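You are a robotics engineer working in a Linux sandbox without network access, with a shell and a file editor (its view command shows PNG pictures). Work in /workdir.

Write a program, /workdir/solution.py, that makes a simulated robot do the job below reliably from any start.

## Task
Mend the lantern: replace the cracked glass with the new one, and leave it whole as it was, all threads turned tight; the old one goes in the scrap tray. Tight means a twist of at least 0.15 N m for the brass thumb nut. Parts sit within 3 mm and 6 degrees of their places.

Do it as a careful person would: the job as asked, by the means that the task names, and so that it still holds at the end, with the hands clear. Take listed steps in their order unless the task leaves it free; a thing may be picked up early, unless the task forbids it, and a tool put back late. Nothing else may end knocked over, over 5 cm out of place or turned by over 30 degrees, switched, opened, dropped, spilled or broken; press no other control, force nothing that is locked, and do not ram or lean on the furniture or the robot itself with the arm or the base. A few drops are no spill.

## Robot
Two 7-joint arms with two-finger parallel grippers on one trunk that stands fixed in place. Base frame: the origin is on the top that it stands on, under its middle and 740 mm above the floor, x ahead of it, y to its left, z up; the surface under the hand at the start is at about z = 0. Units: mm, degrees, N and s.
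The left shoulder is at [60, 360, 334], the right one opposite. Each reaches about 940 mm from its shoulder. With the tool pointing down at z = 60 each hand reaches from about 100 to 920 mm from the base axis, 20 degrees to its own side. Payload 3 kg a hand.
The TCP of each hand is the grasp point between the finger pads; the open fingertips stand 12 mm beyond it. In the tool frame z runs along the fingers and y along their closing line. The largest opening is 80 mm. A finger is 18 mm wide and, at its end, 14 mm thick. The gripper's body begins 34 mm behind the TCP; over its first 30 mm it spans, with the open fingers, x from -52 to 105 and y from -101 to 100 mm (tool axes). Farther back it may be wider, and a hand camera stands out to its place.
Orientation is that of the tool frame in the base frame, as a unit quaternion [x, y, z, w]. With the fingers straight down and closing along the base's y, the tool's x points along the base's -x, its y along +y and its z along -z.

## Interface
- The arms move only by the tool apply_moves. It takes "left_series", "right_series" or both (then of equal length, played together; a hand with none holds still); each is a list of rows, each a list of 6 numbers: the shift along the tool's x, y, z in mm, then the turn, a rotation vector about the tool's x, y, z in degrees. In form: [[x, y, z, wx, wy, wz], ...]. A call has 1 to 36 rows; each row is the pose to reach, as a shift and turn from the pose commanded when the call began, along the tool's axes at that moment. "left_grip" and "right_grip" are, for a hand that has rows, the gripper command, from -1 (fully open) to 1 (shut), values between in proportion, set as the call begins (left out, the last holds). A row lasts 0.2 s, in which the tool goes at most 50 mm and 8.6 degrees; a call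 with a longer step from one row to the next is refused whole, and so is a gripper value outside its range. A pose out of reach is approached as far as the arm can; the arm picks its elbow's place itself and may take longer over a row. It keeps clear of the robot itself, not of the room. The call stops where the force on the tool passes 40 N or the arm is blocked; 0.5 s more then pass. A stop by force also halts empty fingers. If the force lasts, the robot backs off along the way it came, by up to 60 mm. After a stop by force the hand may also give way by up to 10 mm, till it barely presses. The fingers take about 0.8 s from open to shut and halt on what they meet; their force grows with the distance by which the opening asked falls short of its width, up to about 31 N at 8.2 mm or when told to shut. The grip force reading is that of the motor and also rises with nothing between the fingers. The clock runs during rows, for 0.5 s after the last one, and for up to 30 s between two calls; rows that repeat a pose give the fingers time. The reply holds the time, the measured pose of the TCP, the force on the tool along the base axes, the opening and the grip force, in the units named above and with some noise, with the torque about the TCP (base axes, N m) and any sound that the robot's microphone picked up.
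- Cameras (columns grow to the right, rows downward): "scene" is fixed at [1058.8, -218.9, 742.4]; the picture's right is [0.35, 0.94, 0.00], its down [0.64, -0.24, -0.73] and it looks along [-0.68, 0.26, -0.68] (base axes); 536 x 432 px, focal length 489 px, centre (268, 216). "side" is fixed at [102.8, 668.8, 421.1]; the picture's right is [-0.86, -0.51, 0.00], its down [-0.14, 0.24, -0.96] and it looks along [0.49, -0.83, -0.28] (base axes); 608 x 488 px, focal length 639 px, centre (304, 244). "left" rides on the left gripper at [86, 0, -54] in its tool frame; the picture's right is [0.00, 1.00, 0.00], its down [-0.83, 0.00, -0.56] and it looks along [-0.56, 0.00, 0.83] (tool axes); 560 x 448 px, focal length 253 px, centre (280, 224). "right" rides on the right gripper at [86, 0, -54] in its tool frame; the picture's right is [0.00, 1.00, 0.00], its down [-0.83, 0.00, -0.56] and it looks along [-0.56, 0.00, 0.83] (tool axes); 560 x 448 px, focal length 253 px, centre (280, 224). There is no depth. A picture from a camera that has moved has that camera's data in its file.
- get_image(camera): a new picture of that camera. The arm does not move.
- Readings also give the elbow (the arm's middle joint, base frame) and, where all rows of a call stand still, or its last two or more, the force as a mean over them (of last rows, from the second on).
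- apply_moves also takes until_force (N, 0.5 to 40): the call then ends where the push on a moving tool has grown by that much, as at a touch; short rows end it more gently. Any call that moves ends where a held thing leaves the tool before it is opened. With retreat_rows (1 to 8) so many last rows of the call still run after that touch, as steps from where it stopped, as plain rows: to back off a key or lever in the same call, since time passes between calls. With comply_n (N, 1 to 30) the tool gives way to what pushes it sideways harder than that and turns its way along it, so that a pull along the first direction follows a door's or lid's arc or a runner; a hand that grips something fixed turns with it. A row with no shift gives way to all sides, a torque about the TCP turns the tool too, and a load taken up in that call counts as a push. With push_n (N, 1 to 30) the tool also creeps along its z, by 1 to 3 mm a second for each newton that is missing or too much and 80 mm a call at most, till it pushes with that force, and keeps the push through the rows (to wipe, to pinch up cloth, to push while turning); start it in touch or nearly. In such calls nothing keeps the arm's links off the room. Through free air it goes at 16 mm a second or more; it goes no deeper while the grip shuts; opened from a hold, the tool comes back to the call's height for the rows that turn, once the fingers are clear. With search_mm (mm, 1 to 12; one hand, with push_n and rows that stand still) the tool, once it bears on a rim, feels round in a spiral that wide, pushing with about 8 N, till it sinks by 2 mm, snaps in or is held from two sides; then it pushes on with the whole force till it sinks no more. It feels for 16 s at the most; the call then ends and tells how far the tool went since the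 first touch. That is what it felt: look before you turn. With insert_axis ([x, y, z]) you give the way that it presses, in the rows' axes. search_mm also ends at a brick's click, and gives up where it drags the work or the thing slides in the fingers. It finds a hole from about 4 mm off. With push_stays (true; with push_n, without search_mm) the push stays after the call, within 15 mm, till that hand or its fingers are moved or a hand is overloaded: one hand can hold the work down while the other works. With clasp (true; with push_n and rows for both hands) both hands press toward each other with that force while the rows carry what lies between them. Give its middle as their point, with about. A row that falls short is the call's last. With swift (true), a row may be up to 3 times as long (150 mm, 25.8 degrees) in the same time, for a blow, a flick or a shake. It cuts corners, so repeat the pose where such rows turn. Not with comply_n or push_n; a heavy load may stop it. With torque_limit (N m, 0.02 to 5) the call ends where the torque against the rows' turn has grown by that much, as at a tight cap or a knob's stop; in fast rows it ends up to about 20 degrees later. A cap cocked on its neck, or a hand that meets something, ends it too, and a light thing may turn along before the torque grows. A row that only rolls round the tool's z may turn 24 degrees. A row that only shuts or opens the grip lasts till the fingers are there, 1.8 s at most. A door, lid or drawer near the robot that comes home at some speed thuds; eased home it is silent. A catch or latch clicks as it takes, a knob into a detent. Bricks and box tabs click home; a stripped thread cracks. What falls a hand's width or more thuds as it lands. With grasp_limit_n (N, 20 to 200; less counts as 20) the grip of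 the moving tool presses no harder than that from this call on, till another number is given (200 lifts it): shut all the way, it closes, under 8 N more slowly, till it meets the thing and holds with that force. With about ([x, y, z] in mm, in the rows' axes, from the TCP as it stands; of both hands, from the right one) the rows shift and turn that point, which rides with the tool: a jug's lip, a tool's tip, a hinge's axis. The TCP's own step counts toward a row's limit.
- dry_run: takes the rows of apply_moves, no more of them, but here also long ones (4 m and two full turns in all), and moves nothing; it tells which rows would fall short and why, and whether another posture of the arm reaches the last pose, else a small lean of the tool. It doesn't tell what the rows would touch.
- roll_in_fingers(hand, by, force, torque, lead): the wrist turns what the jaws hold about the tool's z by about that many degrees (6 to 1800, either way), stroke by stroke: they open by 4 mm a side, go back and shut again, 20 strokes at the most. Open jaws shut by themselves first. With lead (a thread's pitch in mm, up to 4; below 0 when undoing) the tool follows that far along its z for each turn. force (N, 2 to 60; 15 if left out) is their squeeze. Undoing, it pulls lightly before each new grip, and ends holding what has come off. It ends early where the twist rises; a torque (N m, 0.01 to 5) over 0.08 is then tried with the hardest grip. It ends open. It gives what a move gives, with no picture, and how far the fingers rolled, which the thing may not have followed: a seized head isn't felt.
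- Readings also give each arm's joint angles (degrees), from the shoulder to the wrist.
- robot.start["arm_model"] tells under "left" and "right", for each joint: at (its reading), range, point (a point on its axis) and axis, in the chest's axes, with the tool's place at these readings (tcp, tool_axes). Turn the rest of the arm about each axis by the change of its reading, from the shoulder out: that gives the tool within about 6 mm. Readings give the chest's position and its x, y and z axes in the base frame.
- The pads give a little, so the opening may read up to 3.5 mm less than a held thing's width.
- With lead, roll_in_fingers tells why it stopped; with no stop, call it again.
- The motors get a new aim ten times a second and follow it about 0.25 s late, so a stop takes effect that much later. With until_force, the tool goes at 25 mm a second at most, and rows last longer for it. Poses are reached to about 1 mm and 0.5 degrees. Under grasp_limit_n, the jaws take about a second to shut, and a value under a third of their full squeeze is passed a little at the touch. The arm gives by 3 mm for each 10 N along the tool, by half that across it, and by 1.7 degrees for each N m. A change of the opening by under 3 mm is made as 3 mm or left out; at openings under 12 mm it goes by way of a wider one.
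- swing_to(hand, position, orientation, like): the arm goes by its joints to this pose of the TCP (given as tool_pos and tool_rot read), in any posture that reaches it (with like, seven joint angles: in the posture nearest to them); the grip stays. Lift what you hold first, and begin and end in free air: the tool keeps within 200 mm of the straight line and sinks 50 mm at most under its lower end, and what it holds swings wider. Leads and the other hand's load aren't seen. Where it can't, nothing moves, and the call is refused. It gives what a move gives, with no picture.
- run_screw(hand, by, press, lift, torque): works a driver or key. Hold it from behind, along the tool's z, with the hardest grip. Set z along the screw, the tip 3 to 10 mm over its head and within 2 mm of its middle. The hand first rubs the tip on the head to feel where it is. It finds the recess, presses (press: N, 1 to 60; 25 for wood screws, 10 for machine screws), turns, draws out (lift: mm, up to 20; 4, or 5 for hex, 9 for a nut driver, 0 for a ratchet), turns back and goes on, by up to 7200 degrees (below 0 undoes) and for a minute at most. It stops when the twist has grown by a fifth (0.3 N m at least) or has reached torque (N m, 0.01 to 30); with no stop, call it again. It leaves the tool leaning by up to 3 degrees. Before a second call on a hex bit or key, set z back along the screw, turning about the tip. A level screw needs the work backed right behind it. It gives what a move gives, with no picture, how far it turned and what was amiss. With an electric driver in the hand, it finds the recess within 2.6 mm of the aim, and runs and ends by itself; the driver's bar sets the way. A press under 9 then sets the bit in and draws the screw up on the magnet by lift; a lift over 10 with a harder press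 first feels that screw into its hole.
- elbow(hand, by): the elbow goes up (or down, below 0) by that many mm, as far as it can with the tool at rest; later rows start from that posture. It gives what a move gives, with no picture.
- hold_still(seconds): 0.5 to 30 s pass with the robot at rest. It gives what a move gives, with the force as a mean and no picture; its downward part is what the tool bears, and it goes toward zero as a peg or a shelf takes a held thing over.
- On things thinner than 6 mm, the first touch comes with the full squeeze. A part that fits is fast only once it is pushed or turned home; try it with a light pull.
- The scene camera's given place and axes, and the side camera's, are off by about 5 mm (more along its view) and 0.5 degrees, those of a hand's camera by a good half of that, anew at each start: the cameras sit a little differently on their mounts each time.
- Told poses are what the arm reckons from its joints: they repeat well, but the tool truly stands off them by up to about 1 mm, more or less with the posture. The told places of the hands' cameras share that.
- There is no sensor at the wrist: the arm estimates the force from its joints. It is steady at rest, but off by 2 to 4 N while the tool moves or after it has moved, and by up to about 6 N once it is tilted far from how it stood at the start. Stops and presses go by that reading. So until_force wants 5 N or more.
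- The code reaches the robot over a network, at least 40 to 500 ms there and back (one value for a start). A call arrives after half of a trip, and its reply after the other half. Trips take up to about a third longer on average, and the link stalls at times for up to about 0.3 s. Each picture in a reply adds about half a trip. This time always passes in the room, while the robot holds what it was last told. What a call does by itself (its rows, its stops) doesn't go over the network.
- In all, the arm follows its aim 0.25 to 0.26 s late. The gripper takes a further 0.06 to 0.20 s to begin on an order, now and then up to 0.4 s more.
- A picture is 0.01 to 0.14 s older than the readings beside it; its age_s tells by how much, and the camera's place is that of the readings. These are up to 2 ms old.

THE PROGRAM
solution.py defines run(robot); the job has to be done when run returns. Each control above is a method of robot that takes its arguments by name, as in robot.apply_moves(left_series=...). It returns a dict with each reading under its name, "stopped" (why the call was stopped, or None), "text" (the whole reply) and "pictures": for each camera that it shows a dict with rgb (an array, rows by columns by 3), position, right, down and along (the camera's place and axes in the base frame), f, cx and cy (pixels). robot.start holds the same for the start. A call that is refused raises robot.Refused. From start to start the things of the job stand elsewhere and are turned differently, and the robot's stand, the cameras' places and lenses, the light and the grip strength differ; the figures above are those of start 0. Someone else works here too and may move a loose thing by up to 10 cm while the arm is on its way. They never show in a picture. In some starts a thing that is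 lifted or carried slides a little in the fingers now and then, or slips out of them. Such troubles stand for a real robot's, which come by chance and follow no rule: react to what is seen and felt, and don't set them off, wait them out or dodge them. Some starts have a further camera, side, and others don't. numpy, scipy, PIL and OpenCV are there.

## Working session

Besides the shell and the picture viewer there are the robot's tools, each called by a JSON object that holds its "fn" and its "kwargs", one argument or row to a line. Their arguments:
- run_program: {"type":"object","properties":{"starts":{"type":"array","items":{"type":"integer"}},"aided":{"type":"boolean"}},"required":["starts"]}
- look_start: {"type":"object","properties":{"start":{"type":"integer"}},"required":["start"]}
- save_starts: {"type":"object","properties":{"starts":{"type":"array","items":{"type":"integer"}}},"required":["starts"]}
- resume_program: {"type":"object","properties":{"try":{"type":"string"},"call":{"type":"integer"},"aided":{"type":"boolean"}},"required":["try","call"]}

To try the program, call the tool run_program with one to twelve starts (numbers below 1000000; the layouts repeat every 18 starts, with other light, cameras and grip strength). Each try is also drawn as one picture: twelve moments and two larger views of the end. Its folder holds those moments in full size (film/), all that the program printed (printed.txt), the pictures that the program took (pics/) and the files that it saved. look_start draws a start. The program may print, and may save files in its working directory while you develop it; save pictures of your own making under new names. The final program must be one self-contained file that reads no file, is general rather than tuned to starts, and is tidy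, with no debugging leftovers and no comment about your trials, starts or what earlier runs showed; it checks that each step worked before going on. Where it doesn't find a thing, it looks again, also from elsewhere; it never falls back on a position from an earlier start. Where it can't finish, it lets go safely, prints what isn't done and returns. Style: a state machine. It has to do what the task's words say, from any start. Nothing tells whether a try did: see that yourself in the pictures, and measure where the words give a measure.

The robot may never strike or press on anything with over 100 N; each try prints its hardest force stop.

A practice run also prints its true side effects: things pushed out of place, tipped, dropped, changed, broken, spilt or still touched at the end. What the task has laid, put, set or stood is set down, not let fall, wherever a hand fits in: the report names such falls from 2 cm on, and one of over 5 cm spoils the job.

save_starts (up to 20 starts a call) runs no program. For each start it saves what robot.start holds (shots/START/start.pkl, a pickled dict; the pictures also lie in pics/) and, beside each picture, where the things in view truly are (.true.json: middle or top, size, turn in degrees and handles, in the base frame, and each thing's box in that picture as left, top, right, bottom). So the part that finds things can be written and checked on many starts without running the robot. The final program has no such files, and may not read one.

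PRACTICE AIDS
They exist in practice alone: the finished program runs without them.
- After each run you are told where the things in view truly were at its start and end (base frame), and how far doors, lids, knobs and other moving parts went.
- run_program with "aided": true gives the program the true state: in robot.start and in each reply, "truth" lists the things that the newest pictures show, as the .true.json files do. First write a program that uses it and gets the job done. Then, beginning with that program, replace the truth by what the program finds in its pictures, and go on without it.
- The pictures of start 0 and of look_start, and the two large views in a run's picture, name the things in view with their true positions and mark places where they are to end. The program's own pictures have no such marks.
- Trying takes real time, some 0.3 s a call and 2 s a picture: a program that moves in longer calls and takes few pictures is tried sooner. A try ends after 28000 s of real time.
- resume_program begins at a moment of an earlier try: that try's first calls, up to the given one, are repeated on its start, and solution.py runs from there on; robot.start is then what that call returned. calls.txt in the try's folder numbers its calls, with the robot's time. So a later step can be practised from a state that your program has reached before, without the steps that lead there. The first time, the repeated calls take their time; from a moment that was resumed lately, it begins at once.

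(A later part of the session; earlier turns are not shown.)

```bash
cd /workdir; cat dev/p4_place.py
```

```text
# ---------------------------------------------------------------------------------- the parts

class Where(Enum):
    """On the table a part stands upright; astray it lies anyhow, or on something."""
    LANTERN, HAND, TABLE, TRAY, ASTRAY, LOST = range(6)


class Part:
    """A loose part.  tiers are its radii up to given heights over its body; grip is the TCP's height over its underside.

    held is its pose in the tool's frame, and span its width between the pads.  It is askew when it needs
    a new grip before it can be fitted.
    """

    def __init__(self, name, shape, body, tiers, seat, grip, width, opening):
        self.name, self.shape, self.body, self.seat = name, shape, body, np.array(seat, float)
        tiers = [(body.radius, z) for z in np.linspace(0, body.height, 2 + int(body.height / 35))] + tiers
        self.discs = np.array([(0, 0, z, radius) for radius, z in tiers])
        self.radius, self.height = body.radius, tiers[-1][1]
        self.grip, self.width, self.span, self.opening = grip, width, width, opening
        self.where, self.pose, self.held, self.askew, self.tight = Where.LANTERN, None, None, False, False

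    def fits(self, opening):
        return abs(opening - self.span) < 4.5

    def lose(self, place):
        self.where, self.pose, self.span = Where.LOST, Pose.upright(at_height(place, 0)), self.width

    def middle(self, pose):
        return pose(self.body.height / 2 * UP)

    def flipped(self, pose):
        """The pose with the body in the same place, but the other way up."""
        return pose.backed(-self.body.height).turned((180, 0, 0))

    def blocks(self, pose):
        lows, highs = lowered(pose, self.discs), lowered(pose, self.discs * (1, 1, 1, -1))
        return [post(low, low[3], high[2], high[2] - lows[:, 2].min()) for low, high in zip(lows, highs)]

    def clouds(self, pose):
        return [pose(np.r_[ring(radius + 2, -1, 16), ring(radius + 2, top + 1, 16)]) for _, _, top, radius in self.discs]


def make_nut(end):
    return Part("nut", NUT, NUT_BODY, [], (end * ROD_OFFSET, 0, NUT_SEAT), 15.0, 23.5, 44.0)


def make_roof():
    tiers = [(35.0, 7.0), (28.0, 11.5), (21.0, 16.0), (CHIMNEY_R, CHIMNEY_TOP), (10.0, ROOF_H)]
    return Part("roof", ROOF, ROOF_BODY, tiers, (0, 0, COLLAR_TOP), 38.0, 27.7, 60.0)


def make_glass(name, body):
    return Part(name, GLASS, body, [], (0, 0, FOOT_H), 97.0, 55.0, 80.0)


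# ---------------------------------------------------------------------------------- the workplace

class Workplace:
    """The robot and what it knows of the table: where things are, how to see them and how to get there."""

    def __init__(self, robot):
        self.robot, self.readings = robot, dict(robot.start)
        self.arms = [Arm(robot, self.readings, side) for side in ("right", "left")]
        self.fixed = {name: Camera() for name in ("scene", "side") if name in robot.start["pictures"]}
        self.main = self.arms[0]
        self.nuts, self.roof = [make_nut(1), make_nut(-1)], make_roof()
        self.old, self.new = make_glass("cracked glass", OLD_BODY), make_glass("new glass", NEW_BODY)
        self.new.where = Where.LOST
        self.parts = self.nuts + [self.roof, self.old, self.new]
        self.lantern = self.tray = self.leaflet = self.table = None

    def other(self, arm):
        return self.arms[1 - self.arms.index(arm)]

    def seat_of(self, part):
        return Pose.upright(self.lantern(part.seat), self.lantern.yaw)

    def pose_of(self, part):
        return self.seat_of(part) if part.where is Where.LANTERN else part.pose

    def blocks(self, without=()):
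        """All that a hand must keep clear of.  without names parts, "lantern" or "tray"."""
        blocks = [post((0, 0), 60.0, 135.0)] + [post(arm.shoulder, 85.0, 100.0) for arm in self.arms]
        if self.leaflet:
            blocks += leaflet_blocks(self.leaflet)
        if self.tray and "tray" not in without:
            blocks += tray_blocks(self.tray)
        if self.lantern and "lantern" not in without:
            blocks += [post(self.lantern.place, radius, top)
                       for radius, top in ((FOOT_R, FOOT_H), (SEAT_R, SEAT_TOP), (CANDLE_R, CANDLE_TOP))]
            blocks += [post(self.lantern(nut.seat), *size)
                       for nut in self.nuts for size in ((COLLAR_R, COLLAR_TOP, 15.0), (ROD_R, ROD_TOP))]
        for part in self.parts:
            inside = part.where is Where.LANTERN and ("lantern" in without or not self.lantern)
            if part not in without and not inside and part.where not in (Where.HAND, Where.LOST):
                blocks += part.blocks(self.pose_of(part))
        return blocks

    def free_spots(self, part, arms, blocks):
        """Places on bare table where a part can stand, in range of the given arms: the best first, well apart.

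        Good places are near the lantern, roomy, far from the table's edge, off the ways that the glasses go,
        and not beyond the tray.
        """
        places = grid(self.lantern.place, 540.0, 12.0)
        places = places[self.table.bare(places[:, None] + ring(part.radius + 8, 0, 12)).all(-1) & (places[:, 0] > 60)]
        for arm in self.arms:
            distance = length(places - at_height(arm.shoulder, 0))
            places = places[(distance > 320) & (distance < 715) if arm in arms else distance > 270]
        discs, to_edge = level_discs(places, part.radius), self.table.edge_distance(places) - part.radius
        ends = [self.tray] + [self.new.pose] * (self.new.where is Where.TABLE)
        ways = [wall(self.lantern.place, at_height(end.place, 0), GLASS_R, 1.0) for end in ends]
        to_tray = length(np.linspace(self.lantern.place, places, 20) - self.tray.place).min(0)
        cost = (length(places - self.lantern.place) - 1.5 * to_edge.clip(0, 100) - 1.5 * to_edge.clip(0, 60)
                + 60 * (lift_needed(discs, ways, 14.0) > 0) + 150 * (to_tray < 110)
                + sum(45 * (lift_needed(discs, blocks, room) > 0) for room in (30, 50)))
        fine = (to_edge > 25) & (lift_needed(discs, blocks, 14.0) < 0)
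        places, spots = places[fine][np.argsort(cost[fine])], []
        while len(places):
            spots.append(places[0])
            places = places[length(places - places[0]) > 40]
        return spots

    # ------------------------------------------------------------------ getting there

    def arms_for(self, *places):
        """Both arms: first the one that serves the places better, the earlier ones counting more."""
        return sorted([self.main, self.other(self.main)], key=lambda arm: [not arm.serves(place) for place in places])

    def try_go(self, arm, choices, opening=None):
        """Moves to the first pose of the first choice (a list of poses) that the arm can do all of."""
        def cost(path):
            places = np.array([pose.place for pose in path])
            near_edge = (100 - self.table.edge_distance(places)).clip(0) / 25 if arm.load else 0
            return (1 + places[:, 2] / 150 + near_edge).sum()

        blocks = self.blocks()
        arm.raise_elbow()
        for poses in choices:
            path = arm.plan(poses, blocks, arm.opening if opening is None else opening, cost)
            if path:
                arm.play(path, opening)
                arm.raise_elbow()
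                return poses
        return None

    def go(self, arm, choices, opening=None):
        """As try_go, but with the other arm making room."""
        for _ in self.making_room(arm, choices[0][0].place) if choices else ():
            poses = self.try_go(arm, choices, opening)
            if poses:
                return poses
        raise Trouble(f"the {arm.side} arm finds no way")

    def making_room(self, arm, place):
        """Yields each time that the other arm has left a place to this one, in one way after another."""
        other = self.other(arm)
        if other.parked:
            yield
        for parking in other.parkings(place):
            if self.park(other, parking):
                yield

    def park(self, arm, parking):
        """Parks an arm, once the other has backed away from its shoulder.  Tells whether it moved."""
        if arm.parked and length(arm.parked.place - parking.place) < 30:
            return False
        other = self.other(arm)
        for room in (340, 520):
            if arm.polar(other.aim.place)[0] < room:
                toward, z = other.polar(other.aim.place)[1], other.aim.place[2]
                places = [other.out_at(420.0, toward + swing * other.outward, z) for swing in range(0, 91, 15)]
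                poses = [Pose(place, turn(swing * UP) @ other.aim.axes)
                         for place in places if arm.polar(place)[0] > room and place[0] > 120 for swing in (0, -50, 50)]
                lifted = [pose.raised(max(self.lift_for(other, pose), 0.0)) for pose in poses]
                self.try_go(other, [[pose] for pose in sorted(lifted, key=lambda pose: pose.place[2] // 100)])
            try:
                self.rise_clear(arm)
                arm.park(parking)
                return True
            except Trouble as trouble:
                print(f"PARK: {trouble}")
        return False

    def rise_clear(self, arm):
        """Takes a hand up to where it can swing freely: straight, or else outward and turning."""
        top = at_height(arm.aim.place, max(arm.aim.place[2], 380.0))
        way = line(arm.aim, Pose(top, arm.aim.axes), 36.0)
        if arm.reaches(way) == len(way):
            arm.play(way + way[-1:])
        elif not self.try_go(arm, [[Pose.downward(arm.kept_out(top), yaw)] for yaw in self.yaws_at(arm, top)[::3]]):
            raise Trouble(f"the {arm.side} arm cannot rise")

    def lift_for(self, arm, pose):
        """How far a hand would have to rise from a pose to be well clear of everything."""
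        return lift_needed(arm.discs(pose, arm.WIDE), self.blocks(), arm.MARGIN)

    def yaws_at(self, arm, place):
        """All yaws of the hand at a place, the easiest first."""
        yaws = arm.polar(place)[1] + np.arange(-180.0, 180.0, 12.0)
        return sorted(yaws, key=lambda yaw: abs(wrap(yaw - arm.aim.yaw)) + abs(arm.roll(Pose.downward(place, yaw)) + 20))

    def clear_choices(self, arm, poses, opening, distance, blocks, slim=False):
        """For those poses at which the hand is clear: a pose to come from, and the pose.  The roomiest come first.

        A load comes from above, an empty hand along its fingers; either from that distance at least.
        With slim, the last stretch has no room to spare for the forearm's sway.
        """
        choices, everything = {22.0: [], 12.0: [], 5.0: [], 2.0: []}, self.blocks()
        for pose in filter(arm.spans, poses):
            if lift_needed(arm.discs(pose, opening, slim=slim), blocks, min(choices), under=True) >= 0:
                continue
            way = [(pose.raised if arm.load else pose.backed)(by) for by in np.arange(0, distance + 200, 25.0)]
            discs = np.array([arm.discs(stop, opening, slim=slim) for stop in way])
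            for start in range(int(np.ceil(distance / 25.0)), len(way)):
                if lift_needed(arm.discs(way[start], opening), everything, 10.0) < 0:
                    margins = [margin for margin in choices if (lift_needed(discs[:start], blocks, margin, under=True) < 0).all()]
                    if margins and arm.spans(way[start]):
                        choices[max(margins)].append([way[start], pose])
                    break
        return sum(choices.values(), [])

    # ------------------------------------------------------------------ looking

    def view(self, name):
        picture = self.robot.get_image(camera=name)["pictures"][name]
        limbs = [MAST] + [limb for arm in self.arms for limb in arm.limbs(arm.side != name)]
        for arm in self.arms:
            if arm.side == name:
                load = arm.load.clouds(arm.pose * arm.load.held) if arm.load else ()
                return View(picture, arm.camera, limbs, arm.pose, arm.opening, load)
        return View(picture, self.fixed[name], limbs)

    def look_round(self, arm, centre, stands, swings, screens=()):
        """Views of a place from up to three sides.  stands are heights and distances to stand back, the best first.

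        screens are solids of the lantern that must not hide the place.
        """
        def usable(pose):
            hiding = screens and hidden(self.lantern.inverse()([centre]), self.lantern.inverse()(pose(arm.EYE)), screens)[0]
            return self.lift_for(arm, pose) < 0 and not hiding
        views = []
        for _ in self.making_room(arm, centre):
            for swing in swings:
                yaws = arm.polar(centre)[1] + swing + np.array([0, -25, 25])
                poses = [Pose.downward(arm.kept_out(at_height(centre, z) - back * heading(yaw)), yaw)
                         for z, back in stands for yaw in yaws]
                if len(views) < 3 and self.try_go(arm, [[pose] for pose in filter(usable, poses)], arm.WIDE):
                    views.append(self.view(arm.side))
            if len(views) > 1:
                break
        if arm.camera.wood is None:
            learn_wood(views, centre)
        return views

    def overview(self, arm, centre):
        return self.look_round(arm, centre, ((450, 120), (420, 220), (400, 0)), (0, -80, 80))

    def close_views(self, arm, centre, z, screens=()):
        swings = (70, 0, -70) + (130, -130) * bool(screens)
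        return self.look_round(arm, centre, ((z, 0), (z + 50, 0), (z + 50, 90), (z + 130, 130)), swings, screens)

    def calibrate(self, arm, shape, pose, freedom, z, more_views=()):
        """Learns how a hand's camera sits on its mount, from views round a thing; gives the thing's pose, or None."""
        self.park(self.other(arm), self.other(arm).parkings(pose.place)[0])
        views = self.close_views(arm, pose.place, z)
        result = fit(views + list(more_views), shape, pose, freedom, 12.0, arm.camera) if len(views) > 1 else None
        return result.pose if result and result.good else None

    def lantern_shape(self, from_afar=False):
        """The lantern as it is now.  The roof has some play on the rods: its rim counts only from afar, and screwed down."""
        heights = [nut.seat[2] if nut.where is Where.LANTERN else None for nut in self.nuts]
        return lantern_shape(self.roof.where is Where.LANTERN, heights, Where.LANTERN in (self.old.where, self.new.where),
                             from_afar and heights == [NUT_SEAT, NUT_SEAT])

    def refit_lantern(self, views, reach):
        """Brings the lantern's pose up to date, and tells whether the views show it."""
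        shape = self.lantern_shape(len(views) > 1)
        result = fit(views, shape, self.lantern, STANDING_TURNED)
        if not result.good:
            place = (find_lantern if self.roof.where is Where.LANTERN else find_foot)(views, self.lantern.place, reach)[0].place
            turns = [Pose.upright(place, self.lantern.yaw + swing) for swing in range(-48, 49, 6)]
            result = best_fit(views, shape, turns, STANDING_TURNED, 12.0)
        if result.good:
            self.lantern = result.pose
        return result.good

    def measure_lantern(self, view):
        """Brings the lantern's pose up to date, and gives how far it was off."""
        before = self.lantern
        if not self.refit_lantern([view], 130.0):
            raise OutOfSight("the lantern is not where it was")
        return max(length(self.lantern(nut.seat) - before(nut.seat)) for nut in self.nuts)

    def turn_about(self, nut, view):
        """How far the lantern has turned about a nut's rod; brings its pose up to date."""
        rod, shape = at_height(self.lantern(nut.seat), 0), self.lantern_shape()
        foot = shape._replace(edges=shape.edges[:1], enough=0.5)

        def swung(angle):
            return Pose.upright(rod, angle) * self.lantern.shifted(-rod)
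        result = fit([view], foot, self.lantern, STANDING)
        if not result.good:
            result = best_fit([view], foot, [swung(angle) for angle in range(-80, 81, 8)], STANDING)
        if not result.good or abs(length(result.pose.place - rod) - ROD_OFFSET) > 4.0:
            raise Trouble("the lantern has moved")
        angle = float(wrap(bearing(result.pose.place - rod) - bearing(self.lantern.place - rod)))
        self.lantern = swung(angle)
        return angle

    def find_tray(self, views, centre, reach):
        """Looks for the tray, and tells whether the views show it."""
        blocks = self.blocks(["tray", self.old])

        def allowed(places):
            return (self.table.edge_distance(places) > 0) & (lift_needed(level_discs(places, 55.0), blocks, 0.0) < 0)
        pose, score = find_tray(views, centre, reach, allowed)
        if score > 0.3:
            self.tray = trim_tray([view for view in views if view.tool is not None], pose)
        return score > 0.3

    def apart_from_twin(self, part, middles):
        """Whether places are off that of the other part that looks like this one."""
        twins = [other.middle(self.pose_of(other)) for other in self.parts
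                 if other is not part and other.shape is part.shape and other.where not in (Where.HAND, Where.LOST)]
        return np.all([length((middles - twin)[..., :2]) > 1.7 * part.radius for twin in twins], axis=0)

    def guesses(self, part, views, centre, reach, standing=False, ruled_out=()):
        """Where a part may be, going by some views: up to three poses with their scores, the best first."""
        blocks = self.blocks([part])

        def allowed(middles):
            free = lift_needed(level_discs(middles, 0.0), blocks, 0.0) < part.radius / 4
            fresh = np.all([length(middles - place) > 0.6 * part.radius + 10 for place in ruled_out], axis=0)
            return free & fresh & self.apart_from_twin(part, middles)
        places = grid(centre, reach, part.body.step)
        places = places[self.table.edge_distance(places) > 0]
        if not views or not len(places):
            return []
        supports = lift_needed(level_discs(places, part.radius), blocks, 0.0).clip(0, ROD_TOP)
        return [found for found in find_body(views, part.body, places, supports, allowed, standing) if found[1] > 0.15][:3]

    def match(self, part, views, pose, freedom):
        """Fits a part's outline to views, from a rough pose.  A level roof's turn is told by its holes."""
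        if part is not self.roof:
            return fit(views, part.shape, pose, freedom, 7.0)
        rim = fit(views, ROOF_RIM, pose, freedom, 16.0)
        if rim.pose.tilt > 12.0 or not rim.good:
            return rim
        turns = [rim.pose.turned(yaw * UP) for yaw in np.arange(0.0, 180.0, 7.5)]
        return best_fit(views, ROOF, turns, freedom[:5] + (20,), 6.0)

    def likeliest(self, part, results):
        """The pose of the best of some fits of a part, or None if none is good."""
        good = [result for result in results if result.good and self.apart_from_twin(part, part.middle(result.pose))]
        return max(good, key=lambda result: result.support).pose if good else None

    def find_standing(self, part, views, centre, reach):
        """The pose in which views show a part standing at the centre's height, or None."""
        for guess, _ in self.guesses(part, views, centre, reach, standing=True):
            pose = self.likeliest(part, [self.match(part, views, guess.raised(centre[2]), STANDING)])
            if pose:
                return pose
        return None

    def measure(self, arm, part):
        """Brings a standing part's pose up to date from where the hand is, and gives how far it was off."""
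        view, before = self.view(arm.side), self.pose_of(part)
        if part.where is Where.LANTERN:
            return self.measure_lantern(view)
        result = fit([view], part.shape, before, STANDING_TURNED if part is self.roof else STANDING, 6.0)
        pose = self.likeliest(part, [result]) or self.find_standing(part, [view], before.place, 130.0)
        if not pose:
            part.lose(before.place)
            raise Trouble(f"the {part.name} does not stand where it should")
        swing = wrap(2 * (pose.yaw - before.yaw)) / 2 if part is self.roof else 0.0
        part.pose = Pose.upright(pose.place, before.yaw + swing)
        return length(pose.place - before.place)

    def lying_in_tray(self):
        """Poses of a glass that lies in the tray."""
        return [self.tray.turned(yaw * UP) * Pose((along - GLASS_H / 2, across, TRAY_FLOOR + GLASS_R), turn((0, 90, 0)))
                for yaw in (0, 90) for along in (-12, 0, 12) for across in range(-42, 43, 14)]

    def examine(self, arm, part, guess):
        """Takes a close look at where a part seems to be.  Gives its pose, or None."""
        middle = part.middle(guess)
        beside = part in self.nuts and middle[2] < COLLAR_TOP and SEAT_R < length((middle - self.lantern.place)[:2]) < 200
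        views = self.close_views(arm, middle, middle[2] + part.radius + 120, self.lantern_shape().solids if beside else ())
        if len(views) < 2:
            return None
        found = self.guesses(part, views, middle, 50.0)
        poses = [guess] + [pose for pose, _ in found + self.guesses(part, views, middle, 50.0, standing=True)[:1]]
        if part in self.nuts:
            pose = self.match_nut(part, views, poses, [UP], UPRIGHT)
            if found and not pose:
                pose = self.match_nut(part, views, poses[1:2], unit(ring(1, 1, 8)), ANYHOW)
            if found and not pose and found[0][1] > 0.65:
                pose = poses[1]
            return pose and self.nut_way_up(arm, part, views, pose)
        if part is not self.roof:
            poses += [Pose.tipped(middle, unit(guess.axes[:, 2] + 0.18 * lean)).backed(GLASS_H / 2) for lean in ring(1, 0, 6)]
            poses += self.lying_in_tray() if length((middle - self.tray.place)[:2]) < 90 else []
        pose = self.likeliest(part, [self.match(part, views, pose, ANYHOW) for pose in poses])
        return self.roof_way_up(views, pose) if pose and part is self.roof else pose

    def match_nut(self, nut, views, poses, axes, freedom):
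        """The best fit of a nut with either face up, from the middles of some poses and from some axes; or None."""
        return self.likeliest(nut, [fit(views, face, Pose.tipped(nut.middle(pose), axis).backed(NUT_H / 2), freedom)
                                    for pose, axis, face in product(poses, axes, (NUT, NUT_UNDERSIDE))])

    def nut_way_up(self, arm, nut, views, pose):
        """A nut's pose, or that flipped: its underside is the face with the wider hole."""
        middle, flipped, against = nut.middle(pose), nut.flipped(pose), 0.0
        if pose.tilt > 60:
            swing = bearing(pose.axes[:, 2]) - arm.polar(middle)[1]
            stands = [(middle[2] + rise, back) for rise, back in ((35, 0), (70, 20), (130, 70))]
            views = self.look_round(arm, middle, stands, (swing, swing + 180))
        for view, (way, sign) in product(views, ((pose, 1), (flipped, -1))):
            if unit(view.eye().place - middle) @ way.axes[:, 2] > 0.45:
                face = max((fit([view], shape, way, ANYHOW) for shape in (NUT, NUT_UNDERSIDE)), key=lambda result: result.support)
                against += sign * (face.support > 0.4) * (hole_radius(view, face.pose) - NUT_HOLE_R - 0.23)
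        return flipped if against > 0 else pose

    def roof_way_up(self, views, pose):
        """The roof's pose, or that flipped: whichever has its chimney where views show one, or else resting on the table."""
        flipped = self.roof.flipped(pose)
        shown = [share(views, "is copper", way(np.outer((26, 32, 38, 44), UP)))[0] for way in (pose, flipped)]
        ring_height = flipped(ROOF_H * UP)[2]
        return flipped if ring_height > -10 and shown[1] - shown[0] > (-0.3 if ring_height < 22 else 0.3) else pose

    def note(self, part, pose):
        """Notes where a part has been found."""
        off_seat = pose.place - self.lantern(part.seat)
        ends = self.tray.inverse()(pose([np.zeros(3), part.height * UP]))
        part.where, part.pose = Where.ASTRAY, pose
        if part is self.old and (abs(ends[:, :2]) < np.array(TRAY_SIZE) / 2).all() and ends[:, 2].min() < TRAY_H:
            part.where = Where.TRAY
        elif pose.tilt < 3.0 and length(off_seat[:2]) < 4.0 and abs(off_seat[2]) < 3.0:
            part.where = Where.LANTERN
        elif pose.tilt < 3.0 and pose.place[2] < 2.5:
            part.where, part.pose = Where.TABLE, Pose.upright(at_height(pose.place, 0), pose.yaw)

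    def measure_load(self, arm, view):
        """Brings the pose of what a hand holds up to date; it may have slid down and swung between the pads.

        One view hardly tells a nut that has slid down from one that has slid sideways: down is taken as likelier.
        """
        part, view = arm.load, view.showing_load()
        freedom = (1, 6, 6, 6, 0.5, 6) if part is self.roof else (0.5 if part in self.nuts else 6, 0.5, 6, 0, 6, 0)
        slides = [Pose((0, 0, part.grip / 14 * down), turn((0, swing, 0))) for down in (0, 1, 2) for swing in range(-30, 31, 6)]
        result = fit([view], part.shape, view.tool * part.held, freedom, 5.0)
        if result.support < part.shape.enough + 0.2:
            other = best_fit([view], part.shape, [view.tool * slide * part.held for slide in slides], freedom, 5.0)
            result = other if other.support > result.support + 0.1 else result
        if result.good and part.held.tilt > 110:
            part.held = view.tool.inverse() * result.pose
        off_grip = length(part.held(part.grip * UP))
        part.askew = part.askew or not result.good or part.held.tilt < 175.5 or off_grip > 5.0
```

```bash
cd /workdir; cat dev/p3_arm.py; cat dev/f.sh; cat dev/x10.py
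```

```text
# ---------------------------------------------------------------------------------- clearance

# What stands in the room: a rectangle widened by a radius.  Its top rises from front to back; it is so deep under that.
Block = namedtuple("Block", "pose half_x half_y radius front back deep", defaults=[1000.0])


def post(place, radius, top, deep=1000.0):
    return Block(Pose.upright(at_height(place, 0)), 0.0, 0.0, radius, top, top, deep)


def wall(start, end, radius, top):
    pose = Pose.upright(at_height((start + end) / 2, 0), bearing(end - start))
    return Block(pose, length(end - start) / 2, 0.0, radius, top, top)


def tray_blocks(pose):
    corners = pose(np.array([(-1, -1, 0), (1, -1, 0), (1, 1, 0), (-1, 1, 0)]) * (*TRAY_SIZE, 0) / 2)
    return [wall(corners[i - 1], corners[i], 2.5, TRAY_H) for i in range(4)]


def leaflet_blocks(pose):
    """The leaning sheet, and the space between its ribs: under it and behind it."""
    width, depth, height = LEAFLET_SIZE
    behind = pose * Pose.upright((0, depth / 2 + RIB_BACK / 2, 0), 180.0)
    return [Block(pose, width / 2, depth / 2, 12.0, 10.0, height, 35.0),
            Block(pose, RIB_OFFSET, depth / 2, 12.0, 10.0, height),
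            Block(behind, RIB_OFFSET, RIB_BACK / 2, 8.0, 10.0, height / 2)]


def level_discs(places, radius):
    return np.c_[places, np.full(len(places), radius)][:, None]


def lowered(pose, discs):
    """Discs (x, y, z, radius) that lie across a pose's z, as level ones that reach as low."""
    sag = discs[:, 3:] * np.sin(np.radians(pose.tilt))
    return np.c_[pose(discs[:, :3]) - sag * UP, discs[:, 3]]


def lift_needed(discs, blocks, margin, under=False):
    """How far level discs must rise to clear the blocks; below 0 where they do.  With under, small ones may pass beneath."""
    floor = np.full(discs.shape[:-1], -1000.0)
    reach = discs[..., 3] + margin
    for block in blocks:
        local, ends = block.pose.inverse()(discs[..., :3]), (-block.half_y, block.half_y + 1e-3)
        near = length((abs(local[..., :2]) - [block.half_x, block.half_y]).clip(0)) < block.radius + reach
        if under:
            bottom = np.interp(local[..., 1] - reach, ends, (block.front, block.back)) - block.deep
            near &= (discs[..., 2] + 35.0 > bottom) | (discs[..., 3] > 40.0)
        floor = np.where(near, np.maximum(floor, np.interp(local[..., 1] + reach, ends, (block.front, block.back))), floor)
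    return (floor + 0.6 * margin - discs[..., 2]).max(-1)


# The hand as discs in the tool's frame: body, back, camera and wrist.
HAND = np.array([(x, y, -34, 18) for x in (-14, 14) for y in np.linspace(-84, 84, 8)]
                + [(-36, -10, -41, 16), (-36, 10, -41, 16)]
                + [(48, 0, -34, 22), (74, 0, -34, 22), (88, 0, -46, 22), (80, 0, -70, 26)]
                + [(x, y, z, 26) for x in (-22, 22) for y in (-76, -25, 25, 76) for z in (-75, -120)] + [(0, 0, -165, 50)], float)


def fingers(opening):
    return np.array([(x, side * (opening / 2 + out), z, radius) for side in (-1, 1)
                     for x, out, z, radius in ((-2.5, 7, 12, 7.5), (2.5, 7, 12, 7.5), (0, 12, -10, 10), (0, 22, -10, 10))])


def off_table(pose, opening):
    return lowered(pose, fingers(opening))[:, 2].min() > 1.5 and lowered(pose, HAND)[:, 2].min() > 8.0


def straddles(pose, opening, blocks):
    """Whether one of some blocks would come between the fingers."""
    gap = np.array([(0, y, 12, 6) for y in np.linspace(-opening / 2, opening / 2, 7)])
    return lift_needed(lowered(pose, gap), blocks, 0.0) > 0


# ---------------------------------------------------------------------------------- the arms

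class Trouble(Exception):
    """A step did not work."""


class OutOfSight(Trouble):
    """The lantern or the tray has to be looked for again."""


def line(start, end, step, turn_step=7.5):
    """Poses along the straight way from a pose (left out) to another."""
    shift = end.place - start.place
    rotation = Rotation.from_matrix(end.axes @ start.axes.T).as_rotvec(degrees=True)
    count = int(max(length(shift) / step, length(rotation) / turn_step)) + 1
    return [Pose(start.place + t * shift, turn(t * rotation) @ start.axes) for t in np.arange(1, count + 1) / count]


class Arm:
    """One arm with its hand and camera.  The aim is the pose last commanded."""
    UPPER_ARM, FOREARM, WRIST_BACK, WRIST_UP, EYE = 326.6, 392.8, 88.0, 207.0, (86.0, 0.0, -54.0)
    MAX_ROWS, WIDE, MARGIN, SLIDE, CRUISE = 36, 80.0, 14.0, 9.0, 260.0
    DETOURS = ((0, 0), (-90, 0), (90, 0), (0, -90), (0, 90), (-180, 0), (0, -180), (0, 180))

    def __init__(self, robot, readings, side):
        self.robot, self.readings, self.side = robot, readings, side
        self.outward = 1.0 if side == "left" else -1.0
        model = readings["arm_model"][side]
        self.shoulder = Pose(readings["chest position"], np.array(readings["chest axes"]).T)(model["point"][1])
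        self.roll_range = model["range"][6]
        self.camera, self.aim, self.load, self.parked = Camera(), self.pose, None, None
        self.aside = self.polar(self.aim.place)[1] + 20 * self.outward

    def reading(self, name):
        return np.array(self.readings[f"{self.side}_{name}"], float)

    @property
    def pose(self):
        return Pose(self.reading("tool_pos"), Rotation.from_quat(self.reading("tool_rot")).as_matrix())

    @property
    def opening(self):
        return float(self.reading("grip_width"))

    def polar(self, place):
        """Distance and direction of a place from the shoulder, seen from above."""
        offset = at_height(place, 0) - at_height(self.shoulder, 0)
        return float(length(offset)), float(bearing(offset))

    def out_at(self, distance, direction, z):
        return at_height(self.shoulder + distance * heading(direction), z)

    def kept_out(self, place):
        """A place, moved out from the shoulder so far that the elbow does not go back, where no camera sees the room."""
        distance, direction = self.polar(place)
        return self.out_at(max(distance, np.interp(place[2], (150, 240, 450), (320, 380, 450))), direction, place[2])

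    def roll(self, pose):
        """About what the last joint reads at a pose."""
        middle = np.mean(self.roll_range)
        return middle + wrap(self.outward * (pose.yaw - self.polar(pose.place)[1]) - middle)

    def wrist(self, pose):
        """About where the forearm ends: behind the hand, and set off toward the shoulder."""
        up, back = -pose.axes[:, 2], -heading(self.polar(pose.place)[1])
        return pose.place + self.WRIST_UP * up + self.WRIST_BACK * (back - (back @ up) / (1 + up[2]) * (up + UP))

    def spans(self, pose, slack=0.0):
        """Whether a pose lies in the arm's range, the rest of the robot left aside.  Poses on the way get some slack."""
        spare = max(3.0, (180.0 - pose.tilt - slack) / 2)
        return (self.polar(pose.place)[0] > 270 - 2 * slack
                and 220 - slack < length(self.wrist(pose) - self.shoulder) < 700 + slack
                and self.roll_range[0] + spare < self.roll(pose) < self.roll_range[1] - spare)

    def serves(self, place):
        return 290 < self.polar(place)[0] < 750

    def limbs(self, whole):
        """The arm's fixed column or all of it, as it hides things in pictures."""
        foot, elbow, wrist = at_height(self.shoulder, 40), self.reading("elbow"), self.wrist(self.pose)
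        limbs = [(foot - [30, 0, 0], foot, 95), (at_height(foot, 100), self.shoulder, 80)]
        if whole:
            limbs += [(self.shoulder, elbow, 80), (elbow, wrist, 70), (wrist, self.pose([0, 0, -60]), 90)]
        return limbs

    def discs(self, pose, opening, slide=0.0, slim=False):
        """The underside of hand, forearm and load at a pose, if the load slides down by so much."""
        wrist = self.wrist(pose)
        span = length(self.shoulder - wrist)
        along = (self.shoulder - wrist) / span
        across = (UP - along * along[2]) / length(along[:2])
        cosine = np.clip((self.FOREARM ** 2 + span ** 2 - self.UPPER_ARM ** 2) / (2 * self.FOREARM * span), -1, 1)
        forearm, sideways = cosine * along + np.sqrt(1 - cosine ** 2) * across, np.cross(along, across)
        limb = [wrist + out * forearm + aside * sideways - 62 * UP
                for out in np.linspace(0, self.FOREARM, 6) for aside in ((-75, 0, 75) if out < 170 and not slim else (0,))]
        discs = [lowered(pose, np.r_[fingers(opening), HAND]), level_discs(limb, 55.0)[:, 0]]
        if self.load:
            discs.append(lowered((pose * self.load.held).raised(-slide), self.load.discs))
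        return np.concatenate(discs)

    def rows(self, poses):
        rows, last = [], np.zeros(3)
        for pose in poses:
            step = self.aim.inverse() * pose
            rotation = Rotation.from_matrix(step.axes).as_rotvec(degrees=True)
            other_way = rotation * (1 - 360.0 / max(length(rotation), 1e-9))
            last = min(rotation, other_way, key=lambda way: length(way - last))
            rows.append([round(float(value), 3) + 0.0 for value in np.r_[step.place, last]])
        return rows

    def call(self, control, **arguments):
        try:
            reply = getattr(self.robot, control)(**arguments)
        except self.robot.Refused as refusal:
            raise Trouble(f"{control} was refused: {refusal}") from refusal
        self.readings.update(reply)
        return reply

    def reaches(self, poses):
        """How many of the poses, one after the other, the robot itself finds in reach and clear of its body."""
        try:
            text = self.robot.dry_run(**{f"{self.side}_series": self.rows(poses)})["text"]
        except self.robot.Refused:
            return 0
        short = re.search(r"fall short: row (\d+)", text)
        return len(poses) if "every row is in reach" in text else int(short[1]) - 1 if short else 0

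    def play(self, poses, opening=None, **options):
        """Sends the tool through poses.  Tells whether a limit given in the options ended the move."""
        self.parked, feeling = None, bool(options)
        if opening is not None:
            options[f"{self.side}_grip"] = float(np.clip(1 - 2 * opening / self.WIDE, -1, 1))
        for first in range(0, len(poses), self.MAX_ROWS):
            batch = poses[first:first + self.MAX_ROWS]
            reply = self.call("apply_moves", **{f"{self.side}_series": self.rows(batch)}, **options)
            astray = length(self.pose.place - batch[-1].place) > 8.0
            self.aim = self.pose if reply["stopped"] or astray or "push_n" in options else batch[-1]
            slipped = "left the tool" in str(reply["stopped"])
            if self.load and (slipped or not self.load.fits(self.opening)):
                part, self.load = self.load, None
                part.lose(self.pose.place)
                raise Trouble(f"the {part.name} left the fingers")
            if reply["stopped"] and feeling and not slipped:
                return True
            if reply["stopped"] or (astray and not feeling):
                raise Trouble(f"the {self.side} arm did not get there: {reply['stopped'] or 'out of reach'}")
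        return False

    def grip(self, opening):
        self.play([self.aim], opening)

    def move(self, goal, step=25.0):
        self.play(line(self.aim, goal, step) + [goal])

    def settle(self, goal):
        """Moves to a pose in free air, and corrects for what the arm falls short."""
        for _ in range(3):
            self.aim = self.pose
            self.move(goal, 15.0)
            if length(self.pose.place - goal.place) < 0.35:
                break

    def feel_to(self, goal, step, force):
        """Moves to a pose unless it meets something, and tells whether it did."""
        return self.play(line(self.aim, goal, step), until_force=force)

    def feel(self, rise, step, force):
        return self.feel_to(self.aim.raised(rise), step, force)

    def rolled(self, yaw, step=23.5):
        """Poses that only roll the hand from its aim to a yaw."""
        angle = wrap(self.aim.yaw - yaw)
        count = int(abs(angle) / step) + 1
        return [self.aim.turned(angle * t * UP) for t in np.arange(1, count + 1) / count]

    def route(self, goal, blocks, opening, detour, rolling):
        """Poses from the aim to a goal: round the shoulder, and over the blocks with a margin.

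        The detour goes outward and sideways; rolling is the stretch of the way in which the hand rolls.
        A load is carried no higher than it has to be; an empty hand keeps over the height of loose parts if it can,
        but one that leans rises only as it comes upright.
        """
        start, step = self.aim, 15.0 if self.load else 36.0
        (r0, a0), (r1, a1) = self.polar(start.place), self.polar(goal.place)
        roll = self.outward * (self.roll(goal) - self.roll(start))
        leans = [Rotation.from_matrix(Pose.downward(p.place, p.yaw).axes.T @ p.axes).as_rotvec(degrees=True)
                 for p in (start, goal)]
        way = np.hypot(abs(r1 - r0) + np.pi * abs(detour[0]), np.radians(abs(a1 - a0)) * max(r0, r1) + np.pi * abs(detour[1]))
        t = np.linspace(0, 1, int(max(way / step, (abs(a1 - a0 + roll) + length(leans[1] - leans[0])) / 8.0)) + 2)
        radii = r0 + t * (r1 - r0) + detour[0] * np.sin(np.pi * t)
        angles = a0 + t * (a1 - a0) + np.degrees(detour[1] / max(r0, r1)) * np.sin(np.pi * t)
        yaws = start.yaw + angles - a0 + roll * np.interp(t, rolling, (0, 1))
        level = np.clip(0.0 if self.load else self.CRUISE, *sorted([start.place[2], goal.place[2]]))
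        heights = np.minimum(np.linspace(start.place[2] if length(leans[0]) > 15 else level, level, len(t)), level)
        poses = [Pose.downward(self.out_at(radius, angle, z), yaw).turned(lean)
                 for radius, angle, z, yaw, lean in zip(radii, angles, heights, yaws, np.linspace(*leans, len(t)))]
        discs = np.array([self.discs(pose, opening, self.SLIDE) for pose in poses])
        lifts = np.maximum(lift_needed(discs, blocks, self.MARGIN), 8.0 - discs[..., 2].min(-1))
        lifts = ndimage.maximum_filter1d(lifts.clip(0), 3)
        lifts = np.minimum(np.maximum.accumulate(lifts), np.maximum.accumulate(lifts[::-1])[::-1])
        path = [start]
        for pose in [pose.raised(lift) for pose, lift in zip(poses, lifts)] + [goal]:
            rise = pose.place[2] - path[-1].place[2]
            if abs(rise) > 10.0:
                corner = path[-1].raised(rise) if rise > 0 else pose.raised(-rise)
                path += line(path[-1], corner, 1.3 * step, 8.3) + [corner]
            path += line(path[-1], pose, 1.3 * step, 8.3)
        return path[1:] + [goal]

    def plan(self, poses, blocks, opening, cost):
        """The cheapest way to the first of some poses from which the others can be reached too, or None."""
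        if not all(self.spans(pose) for pose in poses):
            return None
        far = length(poses[0].place[:2] - self.aim.place[:2]) > 80
        even = [(detour, (0, 1)) for detour in self.DETOURS[:None if far else 1]]
        uneven = [(detour, rolling) for detour in self.DETOURS[:5] for rolling in ((0, 0.5), (0.5, 1))]
        for ways in (even, uneven):
            paths = [self.route(poses[0], blocks, opening, *way) for way in ways]
            for path in sorted((path for path in paths if all(self.spans(pose, 15.0) for pose in path[2:])), key=cost)[:4]:
                chosen = np.unique(np.linspace(0, len(path) - 1, self.MAX_ROWS - len(poses)).round().astype(int))
                reached = self.reaches([path[i] for i in chosen] + poses)
                if reached >= len(chosen) - 2:
                    return path if reached == len(chosen) + len(poses) else None
        return None

    def parkings(self, target):
        """Poses in which this arm leaves a place to the other, the best first.  The last is off to its side.

        For a place close by, it stands in line with it: the shoulder's bulges then do not point toward it.
        """
        distance, toward = self.polar(target)
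        stands = [(angle, radius, z) for angle, radius, z in ((wrap(toward + 180), 600, 500), (toward, 500, 700))
                  if distance < 300 and -60 < self.outward * angle < 115]
        return [Pose.downward(self.out_at(radius, angle, z), angle) for angle, radius, z in stands + [(self.aside, 430, 400)]]

    def elbow_sway(self):
        """How far the elbow stands beside the upright plane through shoulder and wrist."""
        return float(abs((self.reading("elbow") - self.shoulder) @ unit(np.cross(self.wrist(self.pose) - self.shoulder, UP))))

    def raise_elbow(self):
        """Brings the elbow back up where it has drifted aside: the clearances count on that."""
        if self.elbow_sway() > 110.0:
            with suppress(Trouble):
                self.call("elbow", hand=self.side, by=300.0)

    def park(self, pose):
        posture = [float(-self.outward * pose.yaw), 0.0, 0.0, 100.0, 0.0, 70.0, 0.0]
        self.call("swing_to", hand=self.side, position=pose.place.tolist(),
                  orientation=Rotation.from_matrix(pose.axes).as_quat().tolist(), like=posture)
        self.aim, self.parked = self.pose, pose
f () { python3 /workdir/dev/lg.py $1 $2 $3 "${4:-.}" | sed -E 's/stopped in row ([0-9]+).*changed.*/STOP\1/; s/ (thumb nut|tern foot|tern roof|ked glass)//g' | cut -c1-${W:-150}; }

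def experiment(j):
    """drops a nut beside the lantern (forcing MAKE_ROOM) or by the tray's wall; then a 25 degree put-back"""
    rng = j.robot.rng; take, seat = Job.take, Job.seat; st = dict(out=int(rng.random() < 0.6), back=int(rng.random() < 0.4), tray=rng.random() < 0.7, seven=rng.random() < 0.3)
    def drop(self, arm, part):
        if self.lantern.place[1] > 200 and not st['seven']: return
        a = bearing(arm.aim.place - self.lantern.place); by_tray = st['tray'] and arm.serves(self.tray.place); st['tray'] = not st['tray']
        for _ in range(200):
            if by_tray:
                ax = rng.integers(2); loc = np.zeros(3); loc[ax] = rng.choice([-1, 1]) * (TRAY_SIZE[ax] / 2 + 16.5); loc[1 - ax] = rng.uniform(-45, 45); p = self.tray(loc)
                if not 90 < length(p - self.lantern.place) < 200 or self.table.edge_distance(p[None])[0] < 70: continue
            else: p = self.lantern.place + rng.uniform(86, 96) * heading(a + rng.uniform(-50, 50))
            goals = [Pose.downward(at_height(p, z), y) for z in ((60, 90, 120, 175) if by_tray else (175,)) for y in self.yaws_at(arm, p)[:20]]
            goals = [g for g in goals if arm.spans(g) and lift_needed(arm.discs(g, 40.0), self.blocks(), 6.0) < 0]
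            if goals and self.try_go(arm, [[g.raised(40.0), g] for g in goals[:4]]): break
        else: return
        arm.move(arm.aim.raised(-40.0))
        arm.load = None; arm.grip(32.0); arm.play([arm.aim] * 3); part.lose(arm.pose.place)
        if not by_tray: self.troubles[State.PICK_UP, part] = 2
        log('PRINT INJECTED DROP', 'tray' if by_tray else 'beside', arm.aim.place); raise Trouble('the nut left the fingers')
    def t(self, arm, part, pose):
        was = part.where
        take(self, arm, part, pose)
        if part in self.nuts and was is Where.LANTERN:
            st['out'] -= 1
            if st['out'] == -1: drop(self, arm, part)
    def s(self, arm, *a):
        if arm.load in self.nuts:
            st['back'] -= 1
            if st['back'] == -1: drop(self, arm, arm.load)
        seat(self, arm, *a)
    Job.take, Job.seat = t, s
    tighten = Job.tighten
    def tt(self, nut):
        tighten(self, nut)
        if all(n.tight for n in self.nuts):
            self.first_yaw = self.lantern.yaw + (24 if wrap(self.first_yaw - self.lantern.yaw) > 0 else -24); log('PRINT INJECTED yaw', self.first_yaw)
    Job.tighten = tt
    j.run()
```

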